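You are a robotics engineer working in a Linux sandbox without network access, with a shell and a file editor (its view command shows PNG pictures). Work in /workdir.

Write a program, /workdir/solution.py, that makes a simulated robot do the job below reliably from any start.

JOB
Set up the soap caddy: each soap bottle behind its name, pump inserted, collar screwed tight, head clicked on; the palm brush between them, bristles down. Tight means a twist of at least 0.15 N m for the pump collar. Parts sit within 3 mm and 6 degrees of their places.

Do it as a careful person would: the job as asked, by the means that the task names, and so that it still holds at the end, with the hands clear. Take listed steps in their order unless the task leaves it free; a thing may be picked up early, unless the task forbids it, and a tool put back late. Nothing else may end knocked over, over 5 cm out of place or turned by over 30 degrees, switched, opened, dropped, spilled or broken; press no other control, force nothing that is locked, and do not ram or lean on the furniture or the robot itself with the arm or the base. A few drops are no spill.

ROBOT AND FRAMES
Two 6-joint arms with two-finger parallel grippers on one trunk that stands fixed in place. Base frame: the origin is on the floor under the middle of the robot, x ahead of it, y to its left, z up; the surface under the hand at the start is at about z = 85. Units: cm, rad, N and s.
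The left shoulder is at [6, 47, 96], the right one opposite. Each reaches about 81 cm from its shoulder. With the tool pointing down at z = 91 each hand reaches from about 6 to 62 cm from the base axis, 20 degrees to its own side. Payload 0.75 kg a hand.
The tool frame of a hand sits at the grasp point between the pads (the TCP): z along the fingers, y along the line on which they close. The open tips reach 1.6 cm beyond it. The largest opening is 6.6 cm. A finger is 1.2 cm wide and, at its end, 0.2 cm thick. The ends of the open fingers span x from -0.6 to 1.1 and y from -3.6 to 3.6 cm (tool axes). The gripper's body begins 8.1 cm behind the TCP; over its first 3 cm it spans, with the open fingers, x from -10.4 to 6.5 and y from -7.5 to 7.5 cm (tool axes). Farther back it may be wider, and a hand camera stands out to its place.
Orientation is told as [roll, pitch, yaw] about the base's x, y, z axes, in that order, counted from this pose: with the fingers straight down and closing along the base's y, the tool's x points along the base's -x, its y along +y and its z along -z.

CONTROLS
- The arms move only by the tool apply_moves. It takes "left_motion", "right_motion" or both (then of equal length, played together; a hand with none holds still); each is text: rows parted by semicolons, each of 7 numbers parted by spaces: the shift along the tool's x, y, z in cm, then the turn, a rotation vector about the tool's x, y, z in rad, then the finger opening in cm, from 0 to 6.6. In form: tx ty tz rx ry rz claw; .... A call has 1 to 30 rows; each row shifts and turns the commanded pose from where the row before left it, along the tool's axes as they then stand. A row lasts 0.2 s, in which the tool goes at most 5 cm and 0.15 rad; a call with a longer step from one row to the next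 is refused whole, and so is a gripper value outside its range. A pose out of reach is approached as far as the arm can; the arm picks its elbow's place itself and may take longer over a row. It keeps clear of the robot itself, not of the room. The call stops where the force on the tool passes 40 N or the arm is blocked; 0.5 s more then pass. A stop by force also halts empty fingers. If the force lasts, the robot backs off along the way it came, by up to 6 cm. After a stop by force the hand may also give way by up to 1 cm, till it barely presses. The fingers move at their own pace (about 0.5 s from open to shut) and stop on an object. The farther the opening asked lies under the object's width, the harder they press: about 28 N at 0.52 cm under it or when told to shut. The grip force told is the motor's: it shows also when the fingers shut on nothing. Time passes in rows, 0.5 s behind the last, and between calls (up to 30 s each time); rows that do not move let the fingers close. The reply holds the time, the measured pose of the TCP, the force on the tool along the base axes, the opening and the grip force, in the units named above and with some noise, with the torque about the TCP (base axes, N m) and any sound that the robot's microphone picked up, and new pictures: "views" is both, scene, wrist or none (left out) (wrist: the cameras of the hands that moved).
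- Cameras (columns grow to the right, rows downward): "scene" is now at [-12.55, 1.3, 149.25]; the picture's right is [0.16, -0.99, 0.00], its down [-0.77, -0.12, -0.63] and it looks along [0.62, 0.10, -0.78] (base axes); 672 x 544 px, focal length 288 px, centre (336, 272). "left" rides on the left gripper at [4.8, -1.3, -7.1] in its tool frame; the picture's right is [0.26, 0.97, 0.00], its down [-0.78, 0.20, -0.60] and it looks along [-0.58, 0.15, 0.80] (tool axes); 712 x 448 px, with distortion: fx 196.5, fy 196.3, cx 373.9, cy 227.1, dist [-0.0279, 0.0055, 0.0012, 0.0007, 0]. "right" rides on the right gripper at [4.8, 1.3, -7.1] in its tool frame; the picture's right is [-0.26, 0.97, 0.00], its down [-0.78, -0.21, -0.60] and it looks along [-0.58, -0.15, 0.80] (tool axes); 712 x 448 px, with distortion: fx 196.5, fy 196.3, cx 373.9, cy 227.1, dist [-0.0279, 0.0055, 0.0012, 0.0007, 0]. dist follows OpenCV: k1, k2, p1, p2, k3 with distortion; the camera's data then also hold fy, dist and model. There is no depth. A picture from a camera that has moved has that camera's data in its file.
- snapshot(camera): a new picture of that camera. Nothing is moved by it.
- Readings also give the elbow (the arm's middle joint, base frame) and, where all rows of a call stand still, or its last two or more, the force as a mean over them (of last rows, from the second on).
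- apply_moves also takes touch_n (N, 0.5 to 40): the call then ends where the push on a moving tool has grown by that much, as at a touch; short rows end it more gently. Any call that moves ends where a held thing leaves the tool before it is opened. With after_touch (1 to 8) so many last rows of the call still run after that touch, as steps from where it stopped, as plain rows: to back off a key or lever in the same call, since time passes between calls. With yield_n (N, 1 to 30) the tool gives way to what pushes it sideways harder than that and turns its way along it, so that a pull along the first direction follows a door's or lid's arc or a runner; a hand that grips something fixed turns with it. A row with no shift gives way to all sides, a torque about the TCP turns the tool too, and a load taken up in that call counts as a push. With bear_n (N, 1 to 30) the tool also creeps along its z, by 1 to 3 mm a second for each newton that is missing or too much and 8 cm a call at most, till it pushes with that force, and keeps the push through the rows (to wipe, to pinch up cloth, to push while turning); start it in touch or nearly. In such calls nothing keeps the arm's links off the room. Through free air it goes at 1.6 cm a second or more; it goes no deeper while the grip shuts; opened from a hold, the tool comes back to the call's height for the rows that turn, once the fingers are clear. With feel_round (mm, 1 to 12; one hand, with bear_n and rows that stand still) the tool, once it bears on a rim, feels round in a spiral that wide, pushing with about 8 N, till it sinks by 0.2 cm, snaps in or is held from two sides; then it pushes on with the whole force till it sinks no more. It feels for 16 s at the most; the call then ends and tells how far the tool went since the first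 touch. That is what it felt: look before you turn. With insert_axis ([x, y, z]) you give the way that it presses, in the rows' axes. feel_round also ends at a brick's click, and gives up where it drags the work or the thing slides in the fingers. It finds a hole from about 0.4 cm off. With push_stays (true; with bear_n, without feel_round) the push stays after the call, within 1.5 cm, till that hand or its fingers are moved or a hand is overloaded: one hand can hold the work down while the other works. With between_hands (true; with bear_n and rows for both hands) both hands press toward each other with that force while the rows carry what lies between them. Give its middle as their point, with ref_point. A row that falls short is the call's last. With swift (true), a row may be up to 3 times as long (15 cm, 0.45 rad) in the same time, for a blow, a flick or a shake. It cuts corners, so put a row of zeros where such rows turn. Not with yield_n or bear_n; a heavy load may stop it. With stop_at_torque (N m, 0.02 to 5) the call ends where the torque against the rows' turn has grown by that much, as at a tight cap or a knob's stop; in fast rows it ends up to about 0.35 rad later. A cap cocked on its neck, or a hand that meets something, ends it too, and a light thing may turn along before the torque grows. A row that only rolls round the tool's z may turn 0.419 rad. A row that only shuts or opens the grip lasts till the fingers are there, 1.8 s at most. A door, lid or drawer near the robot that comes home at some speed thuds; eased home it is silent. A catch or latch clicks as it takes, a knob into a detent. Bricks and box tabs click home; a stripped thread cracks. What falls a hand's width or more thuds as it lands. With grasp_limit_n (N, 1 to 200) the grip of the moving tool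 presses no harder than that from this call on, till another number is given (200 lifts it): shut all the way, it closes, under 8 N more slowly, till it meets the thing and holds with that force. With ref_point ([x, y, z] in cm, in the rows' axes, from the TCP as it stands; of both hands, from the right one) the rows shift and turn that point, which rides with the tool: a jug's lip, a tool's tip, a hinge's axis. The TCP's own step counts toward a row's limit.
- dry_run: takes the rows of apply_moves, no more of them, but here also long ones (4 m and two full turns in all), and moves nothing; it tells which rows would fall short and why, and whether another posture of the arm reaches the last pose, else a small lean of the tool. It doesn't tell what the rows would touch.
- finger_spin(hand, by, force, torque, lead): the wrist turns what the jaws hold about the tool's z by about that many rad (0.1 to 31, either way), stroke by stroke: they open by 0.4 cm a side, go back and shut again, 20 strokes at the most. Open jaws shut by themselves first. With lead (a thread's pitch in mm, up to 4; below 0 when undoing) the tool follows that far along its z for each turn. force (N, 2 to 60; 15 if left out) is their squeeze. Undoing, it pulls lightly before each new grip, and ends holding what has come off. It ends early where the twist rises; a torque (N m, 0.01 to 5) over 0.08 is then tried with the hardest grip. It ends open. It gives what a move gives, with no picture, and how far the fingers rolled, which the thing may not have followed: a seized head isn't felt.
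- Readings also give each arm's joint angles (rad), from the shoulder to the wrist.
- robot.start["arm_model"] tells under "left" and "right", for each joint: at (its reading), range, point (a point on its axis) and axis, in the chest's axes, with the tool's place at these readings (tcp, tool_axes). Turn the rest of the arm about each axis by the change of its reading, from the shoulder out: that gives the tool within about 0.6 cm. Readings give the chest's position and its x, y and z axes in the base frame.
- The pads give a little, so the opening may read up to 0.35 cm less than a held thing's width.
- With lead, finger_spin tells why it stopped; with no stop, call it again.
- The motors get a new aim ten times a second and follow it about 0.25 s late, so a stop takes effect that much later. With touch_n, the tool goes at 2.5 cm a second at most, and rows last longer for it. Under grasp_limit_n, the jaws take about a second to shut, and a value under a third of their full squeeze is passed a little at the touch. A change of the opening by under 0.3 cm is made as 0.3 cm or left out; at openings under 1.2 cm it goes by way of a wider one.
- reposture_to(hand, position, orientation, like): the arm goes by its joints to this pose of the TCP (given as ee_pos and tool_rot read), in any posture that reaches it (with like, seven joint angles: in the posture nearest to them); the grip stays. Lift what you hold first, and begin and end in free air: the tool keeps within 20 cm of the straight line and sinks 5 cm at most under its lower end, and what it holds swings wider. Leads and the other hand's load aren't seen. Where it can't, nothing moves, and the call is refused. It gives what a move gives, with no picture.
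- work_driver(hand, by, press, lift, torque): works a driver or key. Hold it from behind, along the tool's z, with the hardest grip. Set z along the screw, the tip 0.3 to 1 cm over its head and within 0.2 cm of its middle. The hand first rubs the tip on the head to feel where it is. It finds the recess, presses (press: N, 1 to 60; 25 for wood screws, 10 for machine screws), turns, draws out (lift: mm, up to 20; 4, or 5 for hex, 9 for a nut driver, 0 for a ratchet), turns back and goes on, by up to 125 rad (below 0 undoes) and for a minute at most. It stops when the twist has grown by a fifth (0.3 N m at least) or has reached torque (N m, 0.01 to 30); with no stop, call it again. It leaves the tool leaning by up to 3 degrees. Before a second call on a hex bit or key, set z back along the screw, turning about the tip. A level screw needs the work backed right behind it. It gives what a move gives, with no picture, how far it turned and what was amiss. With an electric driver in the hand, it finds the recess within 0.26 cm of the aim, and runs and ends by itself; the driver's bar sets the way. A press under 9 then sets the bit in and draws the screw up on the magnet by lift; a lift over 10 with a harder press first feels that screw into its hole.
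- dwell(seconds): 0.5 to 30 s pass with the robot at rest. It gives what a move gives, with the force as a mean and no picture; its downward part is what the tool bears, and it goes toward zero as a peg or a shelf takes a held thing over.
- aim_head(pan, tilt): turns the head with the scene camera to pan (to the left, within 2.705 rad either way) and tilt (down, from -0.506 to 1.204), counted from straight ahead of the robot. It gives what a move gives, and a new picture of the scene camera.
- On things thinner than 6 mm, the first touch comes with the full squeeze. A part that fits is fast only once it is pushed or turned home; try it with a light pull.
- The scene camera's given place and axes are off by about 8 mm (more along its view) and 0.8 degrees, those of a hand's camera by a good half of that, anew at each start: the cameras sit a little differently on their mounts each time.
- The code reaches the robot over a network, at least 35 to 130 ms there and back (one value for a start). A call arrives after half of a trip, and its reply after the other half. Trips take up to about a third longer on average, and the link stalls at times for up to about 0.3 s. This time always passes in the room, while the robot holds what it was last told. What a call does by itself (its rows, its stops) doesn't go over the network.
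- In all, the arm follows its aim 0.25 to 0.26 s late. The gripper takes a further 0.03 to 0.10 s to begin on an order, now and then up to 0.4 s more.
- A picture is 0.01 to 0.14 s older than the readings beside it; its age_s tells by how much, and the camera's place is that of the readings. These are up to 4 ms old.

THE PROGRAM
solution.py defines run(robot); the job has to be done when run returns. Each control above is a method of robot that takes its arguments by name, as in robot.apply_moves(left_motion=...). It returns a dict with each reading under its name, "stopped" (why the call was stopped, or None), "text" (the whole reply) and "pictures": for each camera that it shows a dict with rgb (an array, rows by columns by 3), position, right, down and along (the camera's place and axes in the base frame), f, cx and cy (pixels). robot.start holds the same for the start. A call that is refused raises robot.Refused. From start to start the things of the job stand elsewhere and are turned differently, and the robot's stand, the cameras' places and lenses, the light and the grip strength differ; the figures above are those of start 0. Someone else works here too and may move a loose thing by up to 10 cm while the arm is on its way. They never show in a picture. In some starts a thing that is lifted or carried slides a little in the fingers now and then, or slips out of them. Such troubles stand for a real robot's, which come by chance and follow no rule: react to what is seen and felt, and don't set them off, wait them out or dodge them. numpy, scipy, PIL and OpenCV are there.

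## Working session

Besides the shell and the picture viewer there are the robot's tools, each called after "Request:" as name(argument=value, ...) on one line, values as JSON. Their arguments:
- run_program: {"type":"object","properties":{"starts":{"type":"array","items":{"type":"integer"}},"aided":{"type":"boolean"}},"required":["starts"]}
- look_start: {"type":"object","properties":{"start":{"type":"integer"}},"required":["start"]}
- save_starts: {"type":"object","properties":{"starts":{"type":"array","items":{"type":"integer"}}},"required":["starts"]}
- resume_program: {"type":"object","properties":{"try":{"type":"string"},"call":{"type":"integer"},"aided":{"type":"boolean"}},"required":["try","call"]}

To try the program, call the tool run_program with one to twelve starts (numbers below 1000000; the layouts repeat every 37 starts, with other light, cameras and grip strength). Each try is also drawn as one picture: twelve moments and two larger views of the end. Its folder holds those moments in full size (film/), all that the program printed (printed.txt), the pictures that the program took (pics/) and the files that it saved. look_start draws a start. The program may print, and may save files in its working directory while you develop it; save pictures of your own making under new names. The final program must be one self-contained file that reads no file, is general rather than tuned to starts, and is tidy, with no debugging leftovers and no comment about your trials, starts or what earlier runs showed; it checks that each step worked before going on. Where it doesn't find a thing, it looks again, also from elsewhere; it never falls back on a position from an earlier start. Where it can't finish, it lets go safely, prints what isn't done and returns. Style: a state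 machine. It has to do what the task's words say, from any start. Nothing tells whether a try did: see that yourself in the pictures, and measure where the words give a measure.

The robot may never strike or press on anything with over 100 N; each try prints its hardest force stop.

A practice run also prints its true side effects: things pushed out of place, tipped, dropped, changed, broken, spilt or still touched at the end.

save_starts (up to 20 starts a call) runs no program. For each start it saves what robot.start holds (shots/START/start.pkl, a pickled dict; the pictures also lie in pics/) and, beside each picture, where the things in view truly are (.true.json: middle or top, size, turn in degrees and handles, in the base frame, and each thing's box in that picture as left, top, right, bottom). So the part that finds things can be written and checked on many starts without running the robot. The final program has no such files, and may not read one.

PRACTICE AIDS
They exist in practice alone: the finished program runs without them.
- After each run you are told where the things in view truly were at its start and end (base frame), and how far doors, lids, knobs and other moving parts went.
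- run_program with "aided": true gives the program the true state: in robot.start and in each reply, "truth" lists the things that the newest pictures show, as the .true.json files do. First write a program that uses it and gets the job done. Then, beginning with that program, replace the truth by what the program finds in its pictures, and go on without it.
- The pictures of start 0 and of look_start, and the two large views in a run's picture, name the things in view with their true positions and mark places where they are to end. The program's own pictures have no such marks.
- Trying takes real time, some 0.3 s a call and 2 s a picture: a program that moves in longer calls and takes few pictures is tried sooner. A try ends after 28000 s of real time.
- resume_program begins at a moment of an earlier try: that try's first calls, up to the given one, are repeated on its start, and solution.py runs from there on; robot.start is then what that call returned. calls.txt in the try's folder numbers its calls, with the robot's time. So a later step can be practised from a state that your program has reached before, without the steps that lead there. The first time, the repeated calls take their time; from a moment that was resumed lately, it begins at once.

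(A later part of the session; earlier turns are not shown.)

```bash
cd /workdir && cat src/a_geometry.py src/b_arm.py
```

```text
from collections import Counter
from contextlib import suppress
from copy import copy
from enum import Enum, auto
from functools import cache, partial
from itertools import product
from operator import itemgetter
from typing import NamedTuple

import cv2
import numpy as np
from scipy.spatial import cKDTree
from scipy.spatial.transform import Rotation

UP = np.array([0.0, 0.0, 1.0])
TOOL_DOWN = np.diag([-1.0, 1.0, -1.0])
COUNTER = 85.0
NOTHING = np.zeros((0, 3))
first_item = itemgetter(0)


# ---------------------------------------------------------------- geometry

def turn(vector):
    """Rotation matrix of a rotation vector."""
    return cv2.Rodrigues(np.array(vector, float))[0]


def turn_vector(matrix):
    return Rotation.from_matrix(matrix).as_rotvec()


def about(axis, angles):
    """Rotation matrices about one of the frame's axes."""
    matrices, a, b = np.zeros(np.shape(angles) + (3, 3)), (axis + 1) % 3, (axis + 2) % 3
    matrices[..., axis, axis] = 1
    matrices[..., a, a] = matrices[..., b, b] = np.cos(angles)
    matrices[..., b, a], matrices[..., a, b] = np.sin(angles), -np.sin(angles)
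    return matrices


def about_y(angles):
    return about(1, angles)


def about_z(angles):
    return about(2, angles)


def inverse(rotations):
    return np.swapaxes(rotations, -1, -2)


def leaning(heading, lean, roll=0.0):
    """Tool axes with the fingers leaning from straight down toward a heading."""
    return about_z(heading) @ about_y(-lean) @ TOOL_DOWN @ about_z(roll)


def unit(vector):
    return vector / (np.linalg.norm(vector, axis=-1, keepdims=True) + 1e-12)


def norm(vector):
    return float(np.linalg.norm(vector))


def ramp(value, zero, one):
    return np.clip((value - zero) / (one - zero), 0, 1)


def cross(a, b):
    a, b = np.asarray(a), np.asarray(b)
    return a[..., [1, 2, 0]] * b[..., [2, 0, 1]] - a[..., [2, 0, 1]] * b[..., [1, 2, 0]]


def sample(image, pixels):
    """Bilinear image values at an array of pixel positions."""
    flat = pixels.reshape(-1, 2).astype(np.float32)
    count = len(flat)
    grid = np.resize(flat, (count // 1024 + 1, 1024, 2))
    values = cv2.remap(image, grid[..., 0], grid[..., 1], cv2.INTER_LINEAR,
                       borderMode=cv2.BORDER_REPLICATE)
    return values.reshape((-1,) + image.shape[2:])[:count].reshape(pixels.shape[:-1] + image.shape[2:])


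def slope_of(image, blur):
    """The gradient of a blurred image, scaled so that it gives the height of a step."""
    soft = cv2.GaussianBlur(image, (0, 0), blur)
    return np.dstack([cv2.Sobel(soft, -1, 1, 0), cv2.Sobel(soft, -1, 0, 1)]) * np.float32(0.31 * np.hypot(blur, 0.9))


def doubled(x, y):
    """A direction with its angle doubled, so that it equals its opposite."""
    return np.stack([x * x - y * y, 2 * x * y], -1)


class View:
    """One picture with its lens and the best known pose of its camera."""

    def __init__(self, picture):
        self.rgb = picture["rgb"]
        self.position = np.array(picture["position"], float)
        axes = np.array([picture["right"], picture["down"], picture["along"]], float).T
        self.axes = Rotation.from_matrix(axes).as_matrix()
        self.focal = np.array([picture["f"], picture.get("fy", picture["f"])], float)
        self.centre = np.array([picture["cx"], picture["cy"]], float) - 0.5
        self.distortion = np.array(picture.get("dist", np.zeros(5)), float)
        self.colour = cv2.GaussianBlur(self.rgb.astype(np.float32), (0, 0), 0.7)
        self.free = np.zeros(self.rgb.shape[:2], np.float32)
        self.free[4:-4, 4:-4] = 1.0
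        self.arm = self.joints = None
        self.channels = {}

    def tint(self, colour):
        """The picture mixed into the one channel in which a colour stands out."""
        return self.kept(colour.mix, lambda: self.colour @ np.float32(colour.mix))

    def likeness(self, colour):
        """How much each pixel looks like a colour, from 0 to 1."""
        def work_out():
            red, green, blue = np.moveaxis(np.log(self.colour + 4), -1, 0)
            like = ramp(self.colour.max(-1), *colour.bright)
            for ratio, (least, most) in ((red - green, colour.red), (blue - green, colour.blue)):
                like *= ramp(np.maximum(least - ratio, ratio - most), 0.1, 0.0)
            return like
        return self.kept(colour, work_out)

    def grain(self, blur):
        """The doubled direction across the edge at each pixel; short where there is no clear edge."""
        def work_out():
            x, y = np.split(slope_of(self.colour, 0.7), 2, -1)
            return cv2.GaussianBlur(doubled(x, y).mean(-2) / ((x * x + y * y).mean(-1, keepdims=True) + 225), (0, 0), blur)
        return self.kept(blur, work_out)

    def kept(self, key, work_out):
        if key not in self.channels:
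            self.channels[key] = work_out()
        return self.channels[key]

    def local(self, points):
        return (np.asarray(points, float) - self.position) @ self.axes

    def pixels(self, local):
        depth = np.maximum(local[..., 2], 0.3)
        x, y = np.clip(local[..., 0] / depth, -3, 3), np.clip(local[..., 1] / depth, -3, 3)
        k1, k2, p1, p2, k3 = self.distortion
        r2 = x * x + y * y
        gain = 1 + r2 * (k1 + r2 * (k2 + r2 * k3))
        u = x * gain + 2 * p1 * x * y + p2 * (r2 + 2 * x * x)
        v = y * gain + p1 * (r2 + 2 * y * y) + 2 * p2 * x * y
        return np.stack([u, v], -1) * self.focal + self.centre

    def project(self, points):
        return self.pixels(self.local(points))

    def sees(self, points):
        return (sample(self.free, self.project(points)) > 0.99) & (self.local(points)[..., 2] > 1)

    def cover(self, points, margin):
        """Mask of the pixels that the points' hull covers, with a margin in pixels."""
        local, mask = self.local(points), np.zeros(self.free.shape, np.uint8)
        if (local[:, 2] > 0.3).any():
            hull = cv2.convexHull(np.int32(self.pixels(local[local[:, 2] > 0.3]).round()))
            cv2.polylines(cv2.fillConvexPoly(mask, hull, 1), [hull], True, 1, 2 * margin + 1)
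        return mask > 0

    def outline(self, points, tangents, outward):
        """Pixels of points on an outline, and its outward normals in the picture."""
        pixels = self.project(points)
        along = self.project(points + 0.02 * tangents) - pixels
        normals = unit(np.c_[along[:, 1], -along[:, 0]])
        side = ((self.project(points + 0.02 * outward) - pixels) * normals).sum(1)
        return pixels, normals * np.where(side < 0, -1.0, 1.0)[:, None]


# ---------------------------------------------------------------- arms

MOVING_JOINTS = [0, 1, 3, 4, 5, 6]
JOINT_PLAY = np.radians([0.32, 0.72, 0.40, 0.14, 0.14, 0.16])
JOINT_STIFFNESS = np.array([50.0, 265.0, 250.0, 40.0, 60.0, 15.0])
OPEN, SHUT = 6.6, 0.3
# Cross sections of a finger: z, least and most x, and its inner and outer face beyond half the opening.
FINGER = np.array([[1.6, -0.35, 0.9, 0.0, 0.3], [-1.5, -1.3, 1.7, 0.2, 1.5], [-4.0, -2.1, 2.3, 0.4, 2.6],
                   [-5.2, -2.5, 3.0, 0.5, 2.9], [-6.0, -2.4, 2.7, 0.55, 2.9], [-8.1, -2.4, 2.5, 0.55, 2.9]])


class Setback(Exception):
    """A step did not go as planned."""


class Shortfall(Setback):
    """A hand touched nothing, but did not get to where it was sent."""


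def finger_corners(section, gap, side):
    z, least, most, inner, outer = section
    return np.array([[x, side * (gap / 2 + y), z] for x in (least, most) for y in (inner, outer)])


class Arm:
    """Kinematics and motion of one arm. Poses are true poses; joints are as the motors read them."""

    def __init__(self, robot, name):
        self.robot, self.name = robot, name
        model = robot.start["arm_model"][name]
        shoulder, elbow, wrist = np.array(model["point"])[[1, 3, 5]]
        self.shoulder = shoulder + robot.start["chest position"]
        self.side, self.sense = np.sign(shoulder[1]), np.sign(model["axis"][0][2])
        self.upper, self.fore, self.hand = norm(elbow - shoulder), norm(wrist - elbow), norm(model["tcp"] - wrist)
        self.bend = np.arctan2(cross(UP, elbow - shoulder) @ model["axis"][1], (elbow - shoulder)[2]) - model["at"][1]
        self.limits = np.array(model["range"])[MOVING_JOINTS]
        point, axes = self.chain(np.array(model["at"])[MOVING_JOINTS])[:2]
        camera = View(robot.start["pictures"][name])
        self.given_mount = (camera.position - point) @ axes, axes.T @ camera.axes
        # Joint offsets, shift of the arm's foot, shift and turn of the camera on its mount.
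        self.errors = np.zeros(15)
        self.opening, self.partner, self.heard, self.mishaps = OPEN, None, "", []
        self.read(robot.start)
        self.forget_command()
        self.view_in(robot.start)

    # Kinematics, for one set of joint angles or for arrays of them

    def chain(self, joints):
        """The TCP's pose and the joints' pivots and axes for exact joint angles."""
        waist, shoulder, elbow, twist, pitch, roll = np.moveaxis(joints, -1, 0)
        base = about_z(self.sense * waist)
        forearm = base @ about_y(shoulder + elbow) @ about_z(self.sense * twist)
        tool = forearm @ about_y(pitch) @ about_z(self.sense * roll)
        elbow_at = self.shoulder + self.upper * (base @ about_y(shoulder + self.bend))[..., 2]
        wrist_at = elbow_at + self.fore * forearm[..., 2]
        pivots = np.broadcast_arrays(self.shoulder, self.shoulder, elbow_at, wrist_at, wrist_at, wrist_at)
        hinges = (self.sense * base[..., 2], base[..., 1], base[..., 1],
                  self.sense * forearm[..., 2], forearm[..., 1], self.sense * tool[..., 2])
        return wrist_at + self.hand * tool[..., 2], tool, np.stack(pivots, -2), np.stack(hinges, -2)

    def true_chain(self, joints):
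        point, axes, pivots, hinges = self.chain(joints + self.errors[:6])
        return point + self.errors[6:9], axes, pivots + self.errors[6:9], hinges

    def pose(self, joints=None):
        return self.true_chain(self.joints if joints is None else joints)[:2]

    def mount(self):
        return self.given_mount[0] + self.errors[9:12], turn(self.errors[12:15]) @ self.given_mount[1]

    def camera_pose(self, joints):
        (point, axes), (offset, rotation) = self.pose(joints), self.mount()
        return point + axes @ offset, axes @ rotation

    def reach(self, wrist):
        """The first three exact joint angles that take the wrist to a point, or as near as it gets."""
        x, y, z = np.moveaxis(wrist - self.shoulder, -1, 0)
        cosine = (x * x + y * y + z * z - self.upper ** 2 - self.fore ** 2) / (2 * self.upper * self.fore)
        fold = np.arccos(np.clip(cosine, -1, 1))
        raised = np.arctan2(np.hypot(x, y), z) - np.arctan2(self.fore * np.sin(fold), self.upper + self.fore * np.cos(fold))
        return self.sense * np.arctan2(y, x), raised - self.bend, fold + self.bend

    def solve(self, points, axes, seed=np.zeros(6)):
        """Joint paths through rows of poses, with the wrist turning on smoothly from the seed."""
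        waist, shoulder, elbow = self.reach(points - self.errors[6:9] - self.hand * axes[..., 2])
        wrist = inverse(about_z(self.sense * waist) @ about_y(shoulder + elbow)) @ axes

        def continued(angles, first, period):
            return np.unwrap(np.concatenate([np.full_like(angles[..., :1], first), angles], -1), period=period)[..., 1:]

        bearing = self.sense * np.arctan2(wrist[..., 1, 2], wrist[..., 0, 2])
        twist = continued(bearing, seed[3], np.pi)
        pitch = np.arccos(np.clip(wrist[..., 2, 2], -1, 1)) * np.cos(twist - bearing)
        roll = self.sense * np.arctan2(wrist[..., 2, 1], -wrist[..., 2, 0]) + twist - bearing
        return np.stack([waist, shoulder, elbow, twist, pitch, continued(roll, seed[5], 2 * np.pi)], -1) - self.errors[:6]

    def postures(self, points, axes, seed=np.zeros(6)):
        """Joints for poses that do not follow one another."""
        return self.solve(points[..., None, :], axes[..., None, :, :], seed)[..., 0, :]

    def strain(self, joints):
        """How awkward postures are: zero at ease, more where motions have failed, infinite where the arm cannot work."""
        room = np.minimum(joints - self.limits[:, 0], self.limits[:, 1] - joints).min(-1)
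        elbow, pitch = joints[..., 2], np.abs(joints[..., 4] + self.errors[4] / 2) - abs(self.errors[4] / 2)
        awkward = ramp(room, 0.4, 0.1) + 3 * ramp(elbow, 1.0, 0.4) ** 2 + 2 * ramp(pitch, 0.5, 0.15) ** 2
        for mishap in self.mishaps:
            awkward = awkward + 1.5 * ramp(np.linalg.norm(joints - mishap, axis=-1), 0.8, 0.2)
        return np.where((room > 0.06) & (elbow > 0.46) & (pitch > 0.2), awkward, np.inf)

    def heading_to(self, point):
        return np.arctan2(point[..., 1] - self.shoulder[1], point[..., 0] - self.shoulder[0])

    def line(self, point, axes, seed=None, step=1.0):
        """Joint path along a straight line to a pose."""
        seed = self.joints if seed is None else seed
        at, at_axes = self.pose(seed)
        rotation = turn_vector(axes @ at_axes.T)
        count = int(max(1, np.ceil(norm(point - at) / step), np.ceil(norm(rotation) / 0.1)))
        shares = np.arange(1, count + 1)[:, None] / count
        path = self.solve(at + shares * (point - at), Rotation.from_rotvec(shares * rotation).as_matrix() @ at_axes, seed)
        if norm(self.pose(path[-1])[0] - point) > 0.5 or np.abs(np.diff(np.vstack([seed, path]), axis=0)).max() > 0.7:
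            raise Setback("the arm cannot follow a straight line here")
        return path

    def sweep(self, start, goal):
        """Joint path that turns all joints evenly to the goal. Through a straight wrist, only its pitch changes."""
        stops, path = [start, goal], []
        if start[4] * goal[4] < 0:
            straight = start + (goal - start) * start[4] / (start[4] - goal[4])
            stops[1:1] = [straight + 0.22 * np.sign(end[4]) * np.eye(6)[4] for end in stops]
        for first, last in zip(stops, stops[1:]):
            points, axes = self.pose(np.linspace(first, last, 7))
            size = max(np.linalg.norm(np.diff(points, axis=0), axis=1).max() / 3.5,
                       np.linalg.norm(turn_vector(axes[1:] @ inverse(axes[:-1])), axis=1).max() / 0.11)
            count = int(max(1, np.ceil(6 * size), np.ceil(np.abs(last - first).max() / 0.15)))
            path.append(np.linspace(first, last, count + 1)[1:])
        return np.vstack(path)

    # Readings

    def read(self, reply):
        self.reply, name = reply, self.name
        self.gap = reply[name + "_finger_gap"]
        self.force = np.array(reply.get(name + "_mean force", reply[name + "_wrist_force"]))
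        self.torque = np.array(reply[name + "_ft_torque"])
        self.joints = np.array(reply[name + "_joint angles"])[MOVING_JOINTS]
        if self.joints[2] > 0.7:
            wrist = reply[name + "_ee_pos"] - self.hand * self.chain(self.joints)[1][:, 2]
            self.joints[:3] = (self.joints[:3] + self.reach(wrist)) / 2

    def note(self, reply):
        """Take in the reply to a motion; it is a setback if that was cut short."""
        self.read(reply)
        self.partner.read(reply)
        self.heard += str(reply.get("heard", ""))
        if reply["stopped"] or "out of reach" in reply["text"]:
            if "left the tool" not in reply["text"]:
                self.mishaps.append(self.goal)
            self.forget_command()
            raise Setback(reply["stopped"]) if reply["stopped"] else Shortfall(f"the {self.name} hand fell short")
        return reply

    def call(self, rows, **options):
        return self.note(self.robot.apply_moves(**{self.name + "_motion": ";".join(rows)}, **options))

    def view_in(self, reply):
        """The hand camera's view in a reply, with the hand's own fingers struck from it."""
        view = View(reply["pictures"][self.name])
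        view.arm, view.joints = self, self.joints
        view.position, view.axes = self.camera_pose(self.joints)
        point, axes = self.pose()
        for side, (near, far) in product((-1, 1), zip(FINGER, FINGER[1:])):
            corners = np.vstack([finger_corners(section, self.gap, side) for section in np.linspace(near, far, 6)])
            view.free[view.cover(point + corners @ axes.T, 4)] = 0
        self.lens = view
        return view

    def look(self):
        return self.view_in(self.call([f"0 0 0 0 0 0 {self.opening:.2f}"], views="wrist"))

    # Motion. The command is the goal, plus the lag that the joints' friction takes up, plus a load.

    def send(self, rows):
        for first in range(0, len(rows), 30):
            self.call(rows[first:first + 30])

    def forget_command(self):
        self.goal, self.lag, self.load, self.run = self.joints, np.zeros(6), np.zeros(6), np.zeros(6)

    def rows(self, aims):
        """Rows that take the command through these joint angles."""
        points, axes = self.chain(np.array(aims))[:2]
        rows = []
        for shift, frame, rotation in zip(np.diff(points, axis=0), axes, turn_vector(inverse(axes[:-1]) @ axes[1:])):
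            count = int(max(1, np.ceil(norm(shift) / 4.8), np.ceil(norm(rotation) / 0.145)))
            for k in range(count):
                values = *(shift @ frame @ turn(rotation * k / count) / count), *rotation / count, self.opening
                rows.append(" ".join(f"{value:.5f}" for value in values))
        return rows

    def anchor(self):
        """Count on from where the arm has got to, so that its sag is made up for."""
        slack = np.clip(self.goal + self.lag - self.joints, -JOINT_PLAY, JOINT_PLAY)
        self.goal, self.lag = self.joints, np.where(np.abs(self.run) > 0.03, self.lag, slack)

    def follow(self, path, rest=0, touching=False, push=0.0):
        """Run along a joint path, bearing down with a push in newtons."""
        if not touching:
            self.anchor()
        aims = [self.goal + self.lag + self.load]
        for joints in path:
            step = np.where(np.abs(joints - self.goal) > 0.0008, joints - self.goal, 0.0)
            self.lag = np.where(step != 0, np.sign(step) * JOINT_PLAY, self.lag)
            self.goal, self.run = self.goal + step, np.where(step * self.run < 0, 0.0, self.run) + step
            point, _, pivots, hinges = self.true_chain(self.goal)
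            self.load = -push * cross(hinges, point - pivots)[:, 2] / 100 / JOINT_STIFFNESS
            aims.append(self.goal + self.lag + self.load)
        self.send(self.rows(aims + aims[-1:] * rest))

    def travel(self, path):
        """Run along a long joint path. A straight wrist is crossed from rest, by the pitch joint alone."""
        path = path[np.r_[np.abs(path[:-1, 4]) > 0.2, True]]
        for stretch in np.split(path, np.flatnonzero(path[1:, 4] * path[:-1, 4] < 0) + 1):
            if stretch[0, 4] * self.joints[4] < 0.02:
                self.follow(np.linspace(self.joints, np.r_[self.joints[:4], stretch[0, 4], self.joints[5]], 5)[1:])
            self.follow(stretch)
        (point, axes), (goal, goal_axes) = self.pose(), self.pose(path[-1])
        if norm(point - goal) > 2.5 or norm(turn_vector(axes @ goal_axes.T)) > 0.2:
            raise Shortfall(f"the {self.name} hand has not arrived")

    def relax(self):
        """Take the command back to where the arm is, so that it presses on nothing."""
        aims = np.linspace(self.goal + self.lag + self.load, self.joints, 3)
        self.forget_command()
        self.send(self.rows(aims))

    def settle(self, point, axes, level=0.1, height=0.2, tries=5):
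        """Creep up on a pose till the readings agree with it."""
        for _ in range(tries):
            at, at_axes = self.pose()
            if norm((at - point)[:2]) < level and abs((at - point)[2]) < height and norm(turn_vector(axes @ at_axes.T)) < 0.02:
                break
            self.follow(self.line(point, axes), rest=1)

    def grip(self, opening):
        self.opening = opening
        self.send([f"0 0 0 0 0 0 {opening:.2f}"] * 3)
```

```bash
cd /workdir && cat src/c_things.py src/d_calib.py
```

```text
# ---------------------------------------------------------------- things

class Colour(NamedTuple):
    """Log ratios of red and of blue to green, the brightness at which it starts, and a telling channel mix."""
    red: tuple
    blue: tuple
    bright: tuple
    mix: tuple = (0.25, 0.5, 0.25)


WHITE = Colour((-0.1, 0.16), (-0.24, 0.08), (85, 130))
CHROME = Colour((-0.25, 0.3), (-0.4, 0.2), (65, 115))
GREEN = Colour((-1.5, -0.35), (-0.75, -0.25), (30, 50), (-1.5, 1.5, 0.0))
ORANGE = Colour((0.36, 0.8), (-2.0, -0.68), (50, 80), (1.0, 0.0, -1.0))
YELLOW = Colour((0.02, 0.26), (-1.1, -0.62), (60, 90), (0.5, 0.5, -1.0))
WOOD = Colour((0.16, 0.36), (-0.58, -0.28), (42, 68), (1.0, 0.0, -1.25))


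class Shape:
    """A body of revolution (heights and radii) with boxes on it (middle and half size), in its own axes.

    rings: edges on its end faces (height, radius, and whether the face lies inside or outside).
    two_way: it may be darker or brighter than what is behind it. bright_top: only its top stands out."""

    def __init__(self, colour, profile=(), boxes=(), rings=(), two_way=False, bright_top=False):
        self.colour, self.rings, self.two_way, self.bright_top = colour, rings, two_way, bright_top
        self.boxes = np.array(boxes, float).reshape(-1, 2, 3)
        self.profile = np.array([(profile[0][0], 0), *profile, (profile[-1][0], 0)] if profile else []).reshape(-1, 2)
        around = np.linspace(0, 2 * np.pi, 12, endpoint=False)
        self.pieces = [np.vstack([circle(z, r, around) for z, r in np.linspace(a, b, int(norm(b - a) / 1.5) + 2)])
                       for a, b in zip(self.profile, self.profile[1:]) if b[0] > a[0]]
        self.pieces += [box_points(middle, half, 1.5) for middle, half in self.boxes]
        self.skin = np.unique(np.vstack(self.pieces).round(3), axis=0)
        self.height = self.skin[:, 2].max()
        self.radius = np.linalg.norm(self.skin[:, :2], axis=1).max()

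    def distance(self, points):
        """Signed distance of points from the surface."""
        nearest = np.full(len(points), np.inf)
        if len(self.profile):
            flat = np.c_[points[:, 2], np.hypot(points[:, 0], points[:, 1])]
            offsets, edges = flat[:, None] - self.profile[:-1], np.diff(self.profile, axis=0)
            share = np.clip((offsets * edges).sum(-1) / (edges ** 2).sum(-1), 0, 1)
            nearest = np.sqrt(((offsets - share[..., None] * edges) ** 2).sum(-1).min(1))
            nearest[flat[:, 1] < np.interp(flat[:, 0], *self.profile.T, left=-1, right=-1)] *= -1
        for middle, half in self.boxes:
            beyond = np.abs(points - middle) - half
            nearest = np.minimum(nearest, np.linalg.norm(np.maximum(beyond, 0), axis=1) + np.minimum(beyond.max(1), 0))
        return nearest

    def outline(self, eye, step):
        """Points, tangents and outward directions of the edges that show from the eye."""
        rings = [arc(z, r, np.arange(0, 2 * np.pi, step / r), (0, way)) for z, r, way in self.rings
                 if self.bright_top or unit(eye - z * UP)[2] * (z - self.height / 2) > 0.1]
        parts = [box_outline(eye, middle, half, step, self.bright_top) for middle, half in self.boxes]
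        if self.bright_top:
            return join(parts + rings)
        points, tangents, outward = join(parts + list(revolved_outline(self.profile, eye, step)))
        beside, sight = points + 0.12 * outward, unit(eye - points)
        line = beside[:, None] + np.linspace(-1, 1, 41)[:, None] ** 3 * 11 * sight[:, None]
        bare = self.distance(line.reshape(-1, 3)).reshape(line.shape[:2]).min(1) > 0
        return join([(points[bare], tangents[bare], outward[bare])] + rings)


def join(outlines):
    return tuple(np.vstack(column) for column in zip([NOTHING] * 3, *outlines))


def circle(z, radius, angles):
    return np.c_[radius * np.cos(angles), radius * np.sin(angles), np.full(len(angles), z)]


def arc(z, radius, angles, normal):
    return circle(z, radius, angles), circle(0, 1, angles + np.pi / 2), circle(*normal, angles)


def box_points(middle, half, step):
    """Points on the faces of a box."""
    grid = np.stack(np.meshgrid(*[np.linspace(-1, 1, int(2 * size / step) + 2) for size in half]), -1).reshape(-1, 3)
    return middle + grid[np.abs(grid).max(1) > 0.999] * half


def box_outline(eye, middle, half, step, whole_top):
    """The silhouette of a box, and if asked all edges of its top face."""
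    eye, parts = eye - middle, []
    for a in range(3):
        b, c = (a + 1) % 3, (a + 2) % 3
        along = np.arange(-half[a] + step * 0.7, half[a] - step / 2, step)
        for sign_b, sign_c in ((-1, -1), (-1, 1), (1, -1), (1, 1)):
            corner = sign_b * np.eye(3)[b] + sign_c * np.eye(3)[c]
            on_top = whole_top and corner[2] > 0
            if on_top or (sign_b * eye[b] > half[b]) != (sign_c * eye[c] > half[c]):
                parts.append(np.broadcast_arrays(middle + corner * half + along[:, None] * np.eye(3)[a],
                                                 np.eye(3)[a], unit(corner - on_top * UP)))
    return join(parts)


def revolved_outline(profile, eye, step):
    edges = np.diff(profile, axis=0)
    normals = unit(np.c_[-edges[:, 1], edges[:, 0]])
    away, toward = norm(eye[:2]), np.arctan2(eye[1], eye[0])
    for k, ((z, r), edge, (lift, flare)) in enumerate(zip(profile, edges, normals)):
        cosine = (r - lift * (eye[2] - z) / flare) / away if flare > 1e-3 else 2.0
        if abs(cosine) < 1:
            shares = np.arange(step / 2, norm(edge), step)[:, None] / norm(edge)
            for angle in toward + np.array([[-1], [1]]) * np.arccos(cosine):
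                along = circle(*edge, angle)
                yield (circle(z, r, angle) + shares * along, np.repeat(unit(along), len(shares), 0),
                       np.repeat(circle(lift, flare, angle), len(shares), 0))
        if k:
            angles = np.arange(0, 2 * np.pi, step / r)
            sight = eye - circle(z, r, angles)
            below, above = ((circle(*normal, angles) * sight).sum(1) > 0 for normal in normals[k - 1:k + 1])
            yield arc(z, r, angles[below != above], unit(normals[k - 1] + normals[k]))


BOTTLE_PROFILE = [(0.0, 2.5), (0.15, 2.6), (8.3, 2.6), (9.35, 2.48), (10.2, 1.3), (11.48, 1.3), (11.58, 1.2)]
SHAPES = {
    "caddy": Shape(WHITE, boxes=[[(0, 0, 1.55), (10.98, 3.49, 1.39)]], bright_top=True),
    "stand": Shape(WHITE, boxes=[[(0, 0, 0.25), (5.5, 3.0, 0.25)], [(0, 0, 9.1), (5.5, 1.8, 0.3)],
                                 [(5.3, 0, 4.6), (0.2, 1.8, 4.3)], [(-5.3, 0, 4.6), (0.2, 1.8, 4.3)]], two_way=True),
    "scrubber": Shape(YELLOW, boxes=[[(0, 0, 3.0), (7.9, 2.6, 0.6)], [(0, 0, 5.9), (6.0, 1.1, 2.3)]]),
    "dish bottle": Shape(GREEN, BOTTLE_PROFILE),
    "hand bottle": Shape(ORANGE, BOTTLE_PROFILE),
    "brush": Shape(WOOD, [(0.0, 2.05), (3.1, 2.25), (4.25, 1.2), (4.6, 1.2), (5.9, 1.65), (6.9, 1.6), (7.4, 1.0)]),
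    "collar": Shape(CHROME, [(0.0, 1.7), (1.8, 1.7)], rings=[(1.8, 1.68, 1), (1.8, 0.58, -1)], bright_top=True),
    "fallen collar": Shape(CHROME, [(0.0, 1.7), (1.8, 1.7)], two_way=True,
                           rings=[(1.8, 1.68, 1), (1.8, 0.58, -1), (0.0, 1.68, 1), (0.0, 1.42, -1)]),
    "head": Shape(WHITE, [(0.0, 1.19), (2.0, 1.19), (2.19, 1.0)], [[(2.28, 0, 1.7), (1.3, 0.38, 0.32)]],
                  rings=[(0.0, 0.63, -1)], two_way=True),
    "insert": Shape(WHITE, [(0.0, 0.31), (4.7, 0.31), (5.7, 0.75), (8.5, 0.75), (8.5, 1.25), (8.8, 1.25),
                            (8.8, 0.55), (12.0, 0.55), (12.1, 0.46)], two_way=True),
}


class Thing:
    """A thing's kind and pose (the middle of its foot, and its axes), and the things that it carries."""

    turned = 0.0       # how far it has been screwed on
    fast = False       # screwed tight or clicked on
    set_aside = False  # taken from its place to be worked on
    seat = None        # where its foot belongs in the thing that carries it
    trace = None       # its outline as it showed when a hand took it

    def __init__(self, kind, foot, axes=np.eye(3), fallen=False):
        self.kind, self.foot, self.axes, self.fallen = kind, np.array(foot, float), axes, fallen
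        self.carries = []

    def entry_in(self, table):
        return table.get("fallen " * self.fallen + self.kind, table.get(self.kind))

    @property
    def shape(self):
        return self.entry_in(SHAPES)

    def at(self, local):
        return self.foot + np.asarray(local, float) @ self.axes.T

    def local(self, points):
        return (points - self.foot) @ self.axes

    def on_axis(self, height):
        return self.at([0, 0, height])

    def middle(self):
        return self.on_axis(self.shape.height / 2)

    def tilt(self):
        return float(np.arccos(np.clip(self.axes[2, 2], -1, 1)))

    def family(self):
        return [self] + [thing for child in self.carries for thing in child.family()]

    def part(self, kind):
        return next((thing for thing in self.family() if thing.kind == kind), None)

    def part_at(self, seat):
        return next((part for part in self.carries if norm(part.seat - seat) < 1.5), None)

    def place(self, foot, axes):
        """Give the thing a new pose; what it carries goes along, and back to the middle of its seat."""
        for child in self.carries:
            child.place(foot + axes @ child.seat, axes @ self.axes.T @ child.axes)
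        self.foot, self.axes = foot, axes

    def straighten(self, foot):
        self.place(foot, about_z(np.arctan2(self.axes[1, 0], self.axes[0, 0]) * bool(len(self.shape.boxes))))

    def take(self, part, seat):
        """Carry a part, upright, in a seat."""
        self.carries = [other for other in self.carries if other is not part] + [part]
        part.seat, part.fallen = np.array(seat, float), False
        part.straighten(self.at(seat))

    def moved(self, shift=(0, 0, 0), rotation=np.eye(3), pivot=None):
        """A bare copy, shifted, and turned about a height on its axis."""
        other, centre = copy(self), self.middle() if pivot is None else self.on_axis(pivot)
        other.foot, other.axes, other.carries = centre + shift + rotation @ (self.foot - centre), rotation @ self.axes, []
        return other

    def cover(self, view):
        """Mask of the pixels that the thing takes up in a view."""
        return np.any([view.cover(self.at(piece), 2) for piece in self.shape.pieces], 0)

    def distance(self, points, within):
        """Signed distance of points from the thing, capped at a limit."""
        local, distances = self.local(points), np.zeros(points.shape[:-1]) + within
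        near = ((np.hypot(local[..., 0], local[..., 1]) < self.shape.radius + within)
                & (np.abs(local[..., 2] - self.shape.height / 2) < self.shape.height / 2 + within))
        distances[near] = np.minimum(self.shape.distance(local[near]), distances[near])
        return distances

    def outline(self, view, others=(), step=None):
        """The edges that show in a view, less those that other things hide."""
        step = step or max(0.1, min(0.4, self.shape.radius / 8))
        edges = self.trace or self.shape.outline(self.local(view.position), step)
        points, tangents, outward = (part @ self.axes.T for part in edges)
        points = points + self.foot
        sight = view.position - points
        depths = np.minimum(0.2 + np.linspace(0, 5, 56) ** 2, np.linalg.norm(sight, axis=1)[:, None])
        line = (points + 0.1 * outward)[:, None] + depths[..., None] * unit(sight)[:, None]
        # Below its middle, chrome mirrors the counter and does not stand out from it.
        bare = (points[:, 2] > self.middle()[2] - 0.3) | (self.shape.colour is not CHROME)
        for other in others:
            bare &= other.distance(line, 0.2).min(1) > 0.1
        return points[bare], tangents[bare], outward[bare]


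# ---------------------------------------------------------------- fitting things to pictures

def find_edges(image, pixels, normals, reach, two_way):
    """Strongest fall (or change) of the image along each normal: the edge pixels and their contrast."""
    steps = np.arange(-reach - 1.5, reach + 1.51, 0.5)
    profile = sample(image, pixels[:, None] + steps[None, :, None] * normals[:, None])
    fall, steps = profile[:, :-4] - profile[:, 4:], steps[2:-2]
    if two_way:
        fall = np.sqrt(np.mean(fall ** 2, -1))
    peaks = fall[:, 1:-1] * (fall[:, 1:-1] >= np.maximum(fall[:, :-2], fall[:, 2:]))
    rows, best = np.arange(len(pixels)), np.argmax(peaks * np.exp(-0.5 * (steps[1:-1] / reach) ** 2), 1)
    before, peak, after = (fall[rows, best + k] for k in range(3))
    shift = steps[best + 1] + 0.25 * np.clip((before - after) / np.minimum(before - 2 * peak + after, -1e-6), -2, 2)
    return pixels + shift[:, None] * normals, peaks[rows, best]


def in_picture(view, outline):
    """The part of an outline that is in a picture, thinned out to what its pixels resolve."""
    spaced = np.unique((view.project(outline[0]) / 1.5).round() @ [10000, 1], return_index=True)[1]
    return [part[spaced[view.sees(outline[0][spaced])]] for part in outline]


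def match_edges(view, thing, others, reach, contrast=10):
    """Match a thing's outline to edges. Returns its points with their edge pixels and normals, and how many are in view."""
    points, tangents, outward = in_picture(view, thing.outline(view, others))
    pixels, normals = view.outline(points, tangents, outward)
    two_way = thing.shape.two_way or bool(thing.trace)
    edges, strength = find_edges(view.colour if two_way else view.tint(thing.shape.colour), pixels, normals, reach, two_way)
    good = (strength > contrast) & (sample(view.free, edges) > 0.99)
    return (points[good], edges[good], normals[good]), len(points)


def misfit_of(view, points, edges, normals):
    """How many pixels each point lies outside its edge, and the gradient of that in space."""
    pixels = view.project(points)
    gradient = [((view.project(points + 0.01 * axis) - pixels) * normals).sum(1) * 100 for axis in np.eye(3)]
    return ((pixels - edges) * normals).sum(1), np.stack(gradient, 1)


def traced(thing, view):
    """A bare copy of a thing, with an outline that is bent to the edges which it shows in a view."""
    points, tangents, outward = in_picture(view, thing.outline(view, thing.family()[1:], 0.06))
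    pixels, normals = view.outline(points, tangents, outward)
    edges, strength = find_edges(view.colour, pixels, normals, 4, True)
    misfit, gradient = misfit_of(view, points, edges, normals)
    points = points - gradient * (misfit / (gradient ** 2).sum(1))[:, None]
    good = (strength > 12) & ((sample(view.grain(0.3), edges) * doubled(*normals.T)).sum(1) > 0.15)
    other = thing.moved()
    other.trace = thing.local(points[good]), tangents[good] @ thing.axes, outward[good] @ thing.axes
    return other


def robust_weights(misfit, scale):
    return 1.0 / (1.0 + (misfit / scale) ** 2)


def uncovered(view, things):
    """The usable part of a picture, less what these things take up."""
    free = view.free.copy()
    for thing in things:
        free[thing.cover(view)] = 0
    return free


def search(view, free, trials, extent):
    """Shift trial poses of a thing over a level range. Returns scored poses, best first, that don't overlap."""
    shape, distance = trials[0].shape, norm(trials[0].middle() - view.position)
    pixel = distance / view.focal[0]
    step = max(min(0.4, max(extent) / 15), shape.radius / 12 * min(1, max(extent) / 4), 1.3 * pixel)
    shifts = np.array(list(product(*(step * np.arange(-(size // step), size // step + 1) for size in extent), [0])))
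    like, blur, edgewise = view.likeness(shape.colour), max(0.7, 0.5 * step / pixel), trials[0].fallen
    field, body = (view.grain(0.6 * blur) if edgewise else -slope_of(like, blur)) * free[..., None], like * free
    found = []
    for trial in trials:
        points, _, outward = trial.outline(view)
        core = (points - 0.3 * outward)[::max(1, len(points) // 14)]
        fill = sample(body, view.project(core + shifts[:, None])).mean(1)
        hopeful, fill = shifts[fill > 0.2], fill[fill > 0.2]
        tiles = np.round(hopeful / (distance / (3 if edgewise else 6))) @ [1000, 1, 0]
        for tile in np.unique(tiles):
            group = hopeful[tiles == tile]
            outline = trial.moved(group.mean(0)).outline(view, step=max(2.5 * pixel, shape.radius / 10))
            if len(outline[0]) < 6:
                continue
            pixels = view.project(outline[0] + (group - group.mean(0))[:, None])
            normals = view.outline(*outline)[1]
            falls = (sample(field, pixels) * (doubled(*normals.T) if edgewise else normals)).sum(-1)
            scores = 0.8 * np.clip(falls, -0.5, 0.9).mean(1) + 0.2 * fill[tiles == tile]
            found += [(scores[k], trial, group[k]) for k in np.argsort(-scores)[:25]]
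    best = []
    for score, trial, shift in sorted(found, key=lambda entry: -entry[0])[:1500]:
        if len(best) < 6 and all(norm(trial.middle() + shift - other.middle()) > 3.0 for _, other in best):
            best.append((float(score), trial.moved(shift)))
    return best


def support(thing, views, others):
    """How well the views bear a pose out, from 0 to 1: by its edges, its colour, and how much of it they show."""
    edges, colours = [], []
    for view in views:
        outline = in_picture(view, thing.outline(view, others, 0.15))
        pixels, normals = view.outline(*outline)
        misses = np.linalg.norm(find_edges(view.colour, pixels, normals, 3, True)[0] - pixels, axis=1)
        edges.append((sample(view.grain(0.3), pixels) * doubled(*normals.T)).sum(1) * robust_weights(misses, 1.5))
        colours.append(sample(view.likeness(thing.shape.colour), view.project(outline[0] - 0.3 * outline[2])))
    shown = np.concatenate(edges).size + 1e-6
    enough = np.mean([min(1.0, 4 * len(seen) / len(thing.outline(view, (), 0.15)[0])) for seen, view in zip(edges, views)])
    return np.concatenate(edges).sum() / shown * ramp(np.concatenate(colours).sum() / shown, 0.0, 0.4) * min(1.0, 1.4 * enough)


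def narrowing(first):
    """How many pixels away edges are sought, round by round."""
    return [reach for reach in (18, 13, 9, 6, 4, 3, 2, 2) if reach <= first]


def fit(thing, views, others, spread, frame=np.eye(3), pivot=None, reaches=narrowing(6)):
    """Settle a copy of a thing on the edges in the views. Returns the share of its outline that fits, and the copy.

    spread: how far it may shift along, and turn about, the frame's axes; it turns about the height pivot.
    The share is low if the last view disagrees, since the thing may have been moved after the others."""
    spread = np.r_[spread, 0.3] + 1e-5
    change, share = np.zeros(7), 0.0
    for reach in reaches:
        normal, pull, seen, met = np.diag(spread ** -2.0), change / spread ** 2, 0, 0
        centre = thing.middle() if pivot is None else thing.on_axis(pivot)
        for view in views:
            matches, count = match_edges(view, thing, others, reach)
            points, (misfit, gradient) = matches[0], misfit_of(view, *matches)
            misfit = misfit + change[6]
            jacobian = np.c_[gradient @ frame, cross(points - centre, gradient) @ frame, np.ones(len(points))]
            weighted = jacobian.T * robust_weights(misfit, reach / 3) * 0.5
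            normal, pull = normal + weighted @ jacobian, pull + weighted @ misfit
            seen, met = seen + count, met + (np.abs(misfit) < 1.3).sum()
        step = -np.linalg.solve(normal, pull)
        thing = thing.moved(frame @ step[:3], turn(frame @ step[3:6]), pivot)
        latest = (np.abs(misfit) < 1.3).sum() / count if count > 25 else 1.0
        change, share = change + step, min(met / max(seen, 25), latest + 0.2)
    return share, thing


# ---------------------------------------------------------------- calibration

ERROR_SPREAD = np.r_[[0.02, 0.015, 0.015, 0.04, 0.04, 0.04], [1.0] * 3, [0.4, 0.4, 0.7], [0.008] * 3]


def rough_match(view, caddy, spread):
    """Match the caddy's outline to edges by one turn of the camera. Returns points, edge pixels and normals."""
    slope = slope_of(view.tint(WHITE), 2.0) * view.free[..., None]
    outline = caddy.outline(view, step=0.6)
    normals, local = view.outline(*outline)[1], view.local(outline[0])
    angles, sight = np.arange(-spread, spread + 1e-6, 0.012), unit(view.local(caddy.middle()))
    swings = Rotation.from_rotvec([(a, b, 0) for a, b in product(angles, angles)]).as_matrix()
    pixels = view.pixels(local @ np.vstack([turn(roll * sight) @ swings for roll in np.linspace(-0.6, 0.6, 9) * spread]))
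    falls = np.clip(-(sample(slope, pixels) * normals).sum(-1), -10, 60)
    best = np.argmax(falls.sum(1))
    good = falls[best] > 15
    return outline[0][good], pixels[best, good], normals[good]


def lock_on_caddy(view, caddy):
    """Turn and shift a view's camera till the caddy's outline lies on its edges. Returns the share that fits."""
    origin, prior, matches, share = view.position, np.diag([2.0] * 3 + [100.0] * 3), rough_match(view, caddy, 0.04), 0.0
    for reach in (20, 5, 4, 3, 2, 2):
        misfit, gradient = misfit_of(view, *matches)
        jacobian = -np.c_[gradient, cross(matches[0] - view.position, gradient)]
        weighted = jacobian.T * robust_weights(misfit, reach / 3)
        step = -np.linalg.solve(weighted @ jacobian + prior, weighted @ misfit + prior @ np.r_[view.position - origin, 0, 0, 0])
        view.position, view.axes = view.position + step[:3], turn(step[3:]) @ view.axes
        matches, seen = match_edges(view, caddy, (), min(reach, 4), 18)
        share = (np.abs(misfit_of(view, *matches)[0]) < 1).sum() / max(seen, 70)
    return share


def error_jacobian(arm, joints, points, gradient):
    """How the misfit of points that stand in the room changes with the arm's errors."""
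    (_, axes, pivots, hinges), camera = arm.true_chain(joints), arm.camera_pose(joints)[0]
    by_joints = np.stack([(cross(hinge, points - pivot) * gradient).sum(1) for pivot, hinge in zip(pivots, hinges)], 1)
    return -np.c_[by_joints, gradient, gradient @ axes, cross(points - camera, gradient) @ axes]


def telling_postures(arm, postures, marks, count):
    """The postures whose views of the marks tell most about the arm's errors, in an order that keeps the ways short."""
    lessons = []
    for joints in postures:
        points = marks[in_view(arm, joints, marks)]
        sights = points - arm.camera_pose(joints)[0]
        across = (np.eye(3) - unit(sights)[:, :, None] * unit(sights)[:, None]) / np.linalg.norm(sights, axis=1)[:, None, None]
        jacobian = 100 * error_jacobian(arm, joints, np.repeat(points, 3, 0), across.reshape(-1, 3))
        lessons.append(jacobian.T @ jacobian / len(marks))
    lessons, known, chosen = np.array(lessons), np.diag(ERROR_SPREAD ** -2.0), []
    for _ in range(min(count, len(postures))):
        gains = np.linalg.slogdet(known + lessons)[1]
        gains[chosen] = -np.inf
        chosen.append(int(np.argmax(gains)))
        known = known + lessons[chosen[-1]]
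    ordered = [max(chosen, key=lambda k: in_view(arm, postures[k], marks).sum())]
    while len(ordered) < len(chosen):
        ordered.append(min(set(chosen) - set(ordered), key=lambda k: np.abs(postures[k] - postures[ordered[-1]]).max()))
    return postures[ordered]


class Calibration:
    """Finds both arms' errors and the caddy's place from hand-camera views of the caddy."""

    def __init__(self, arms, caddy, views):
        self.arms, self.caddy, self.first_caddy, self.views = arms, caddy, caddy.moved(), views
        # For each arm its errors and the bias of its camera's edges; then the caddy's shift and turn.
        self.state, self.spread = np.zeros(35), np.r_[ERROR_SPREAD, 0.3, ERROR_SPREAD, 0.3, 1.5, 1.5, 0.03]
        self.apply()

    def apply(self):
        self.arms[0].errors, self.arms[1].errors = self.state[:15], self.state[16:31]
        self.caddy.place(self.first_caddy.foot + np.r_[self.state[32:34], 0], about_z(self.state[34]) @ self.first_caddy.axes)
        for view in self.views:
            view.position, view.axes = view.arm.camera_pose(view.joints)

    def solve(self):
        """Match roughly, then ever more closely. Returns the views that agree in the end."""
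        for spread in (0.2, 0.06):
            self.adjust([rough_match(view, self.caddy, spread) for view in self.views], (40, 20, 10, 5, 3))
        for reach in (8, 6, 4, 3, 2, 2, 2):
            matches = [match_edges(view, self.caddy, (), reach, 18)[0] for view in self.views]
            shares = self.adjust(matches, (reach / 3,) * 2)
        return [view for view, share in zip(self.views, shares) if share > 0.75]

    def adjust(self, matches, scales):
        """Gauss-Newton steps over all views. Returns for each view the share of its edges that fit."""
        matches = [(self.caddy.local(points), edges, normals) for points, edges, normals in matches]
        for scale in scales:
            normal, pull, shares = np.diag(self.spread ** -2.0), self.state / self.spread ** 2, []
            for view, (points, edges, normals) in zip(self.views, matches):
                first, points = 16 * self.arms.index(view.arm), self.caddy.at(points)
                misfit, gradient = misfit_of(view, points, edges, normals)
                misfit, jacobian = misfit + self.state[first + 15], np.zeros((len(points), 35))
                jacobian[:, first:first + 16] = np.c_[error_jacobian(view.arm, view.joints, points, gradient), np.ones(len(points))]
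                jacobian[:, 32:] = np.c_[gradient[:, :2], cross(points - self.caddy.foot, gradient)[:, 2]]
                weighted = jacobian.T * robust_weights(misfit, scale) * 2.0 / max(1.0, scale) ** 2
                normal, pull = normal + weighted @ jacobian, pull + weighted @ misfit
                shares.append((np.abs(misfit) < 1).sum() / max(len(misfit), 40))
            self.state = self.state - np.linalg.solve(normal, pull)
            self.apply()
        return shares
```

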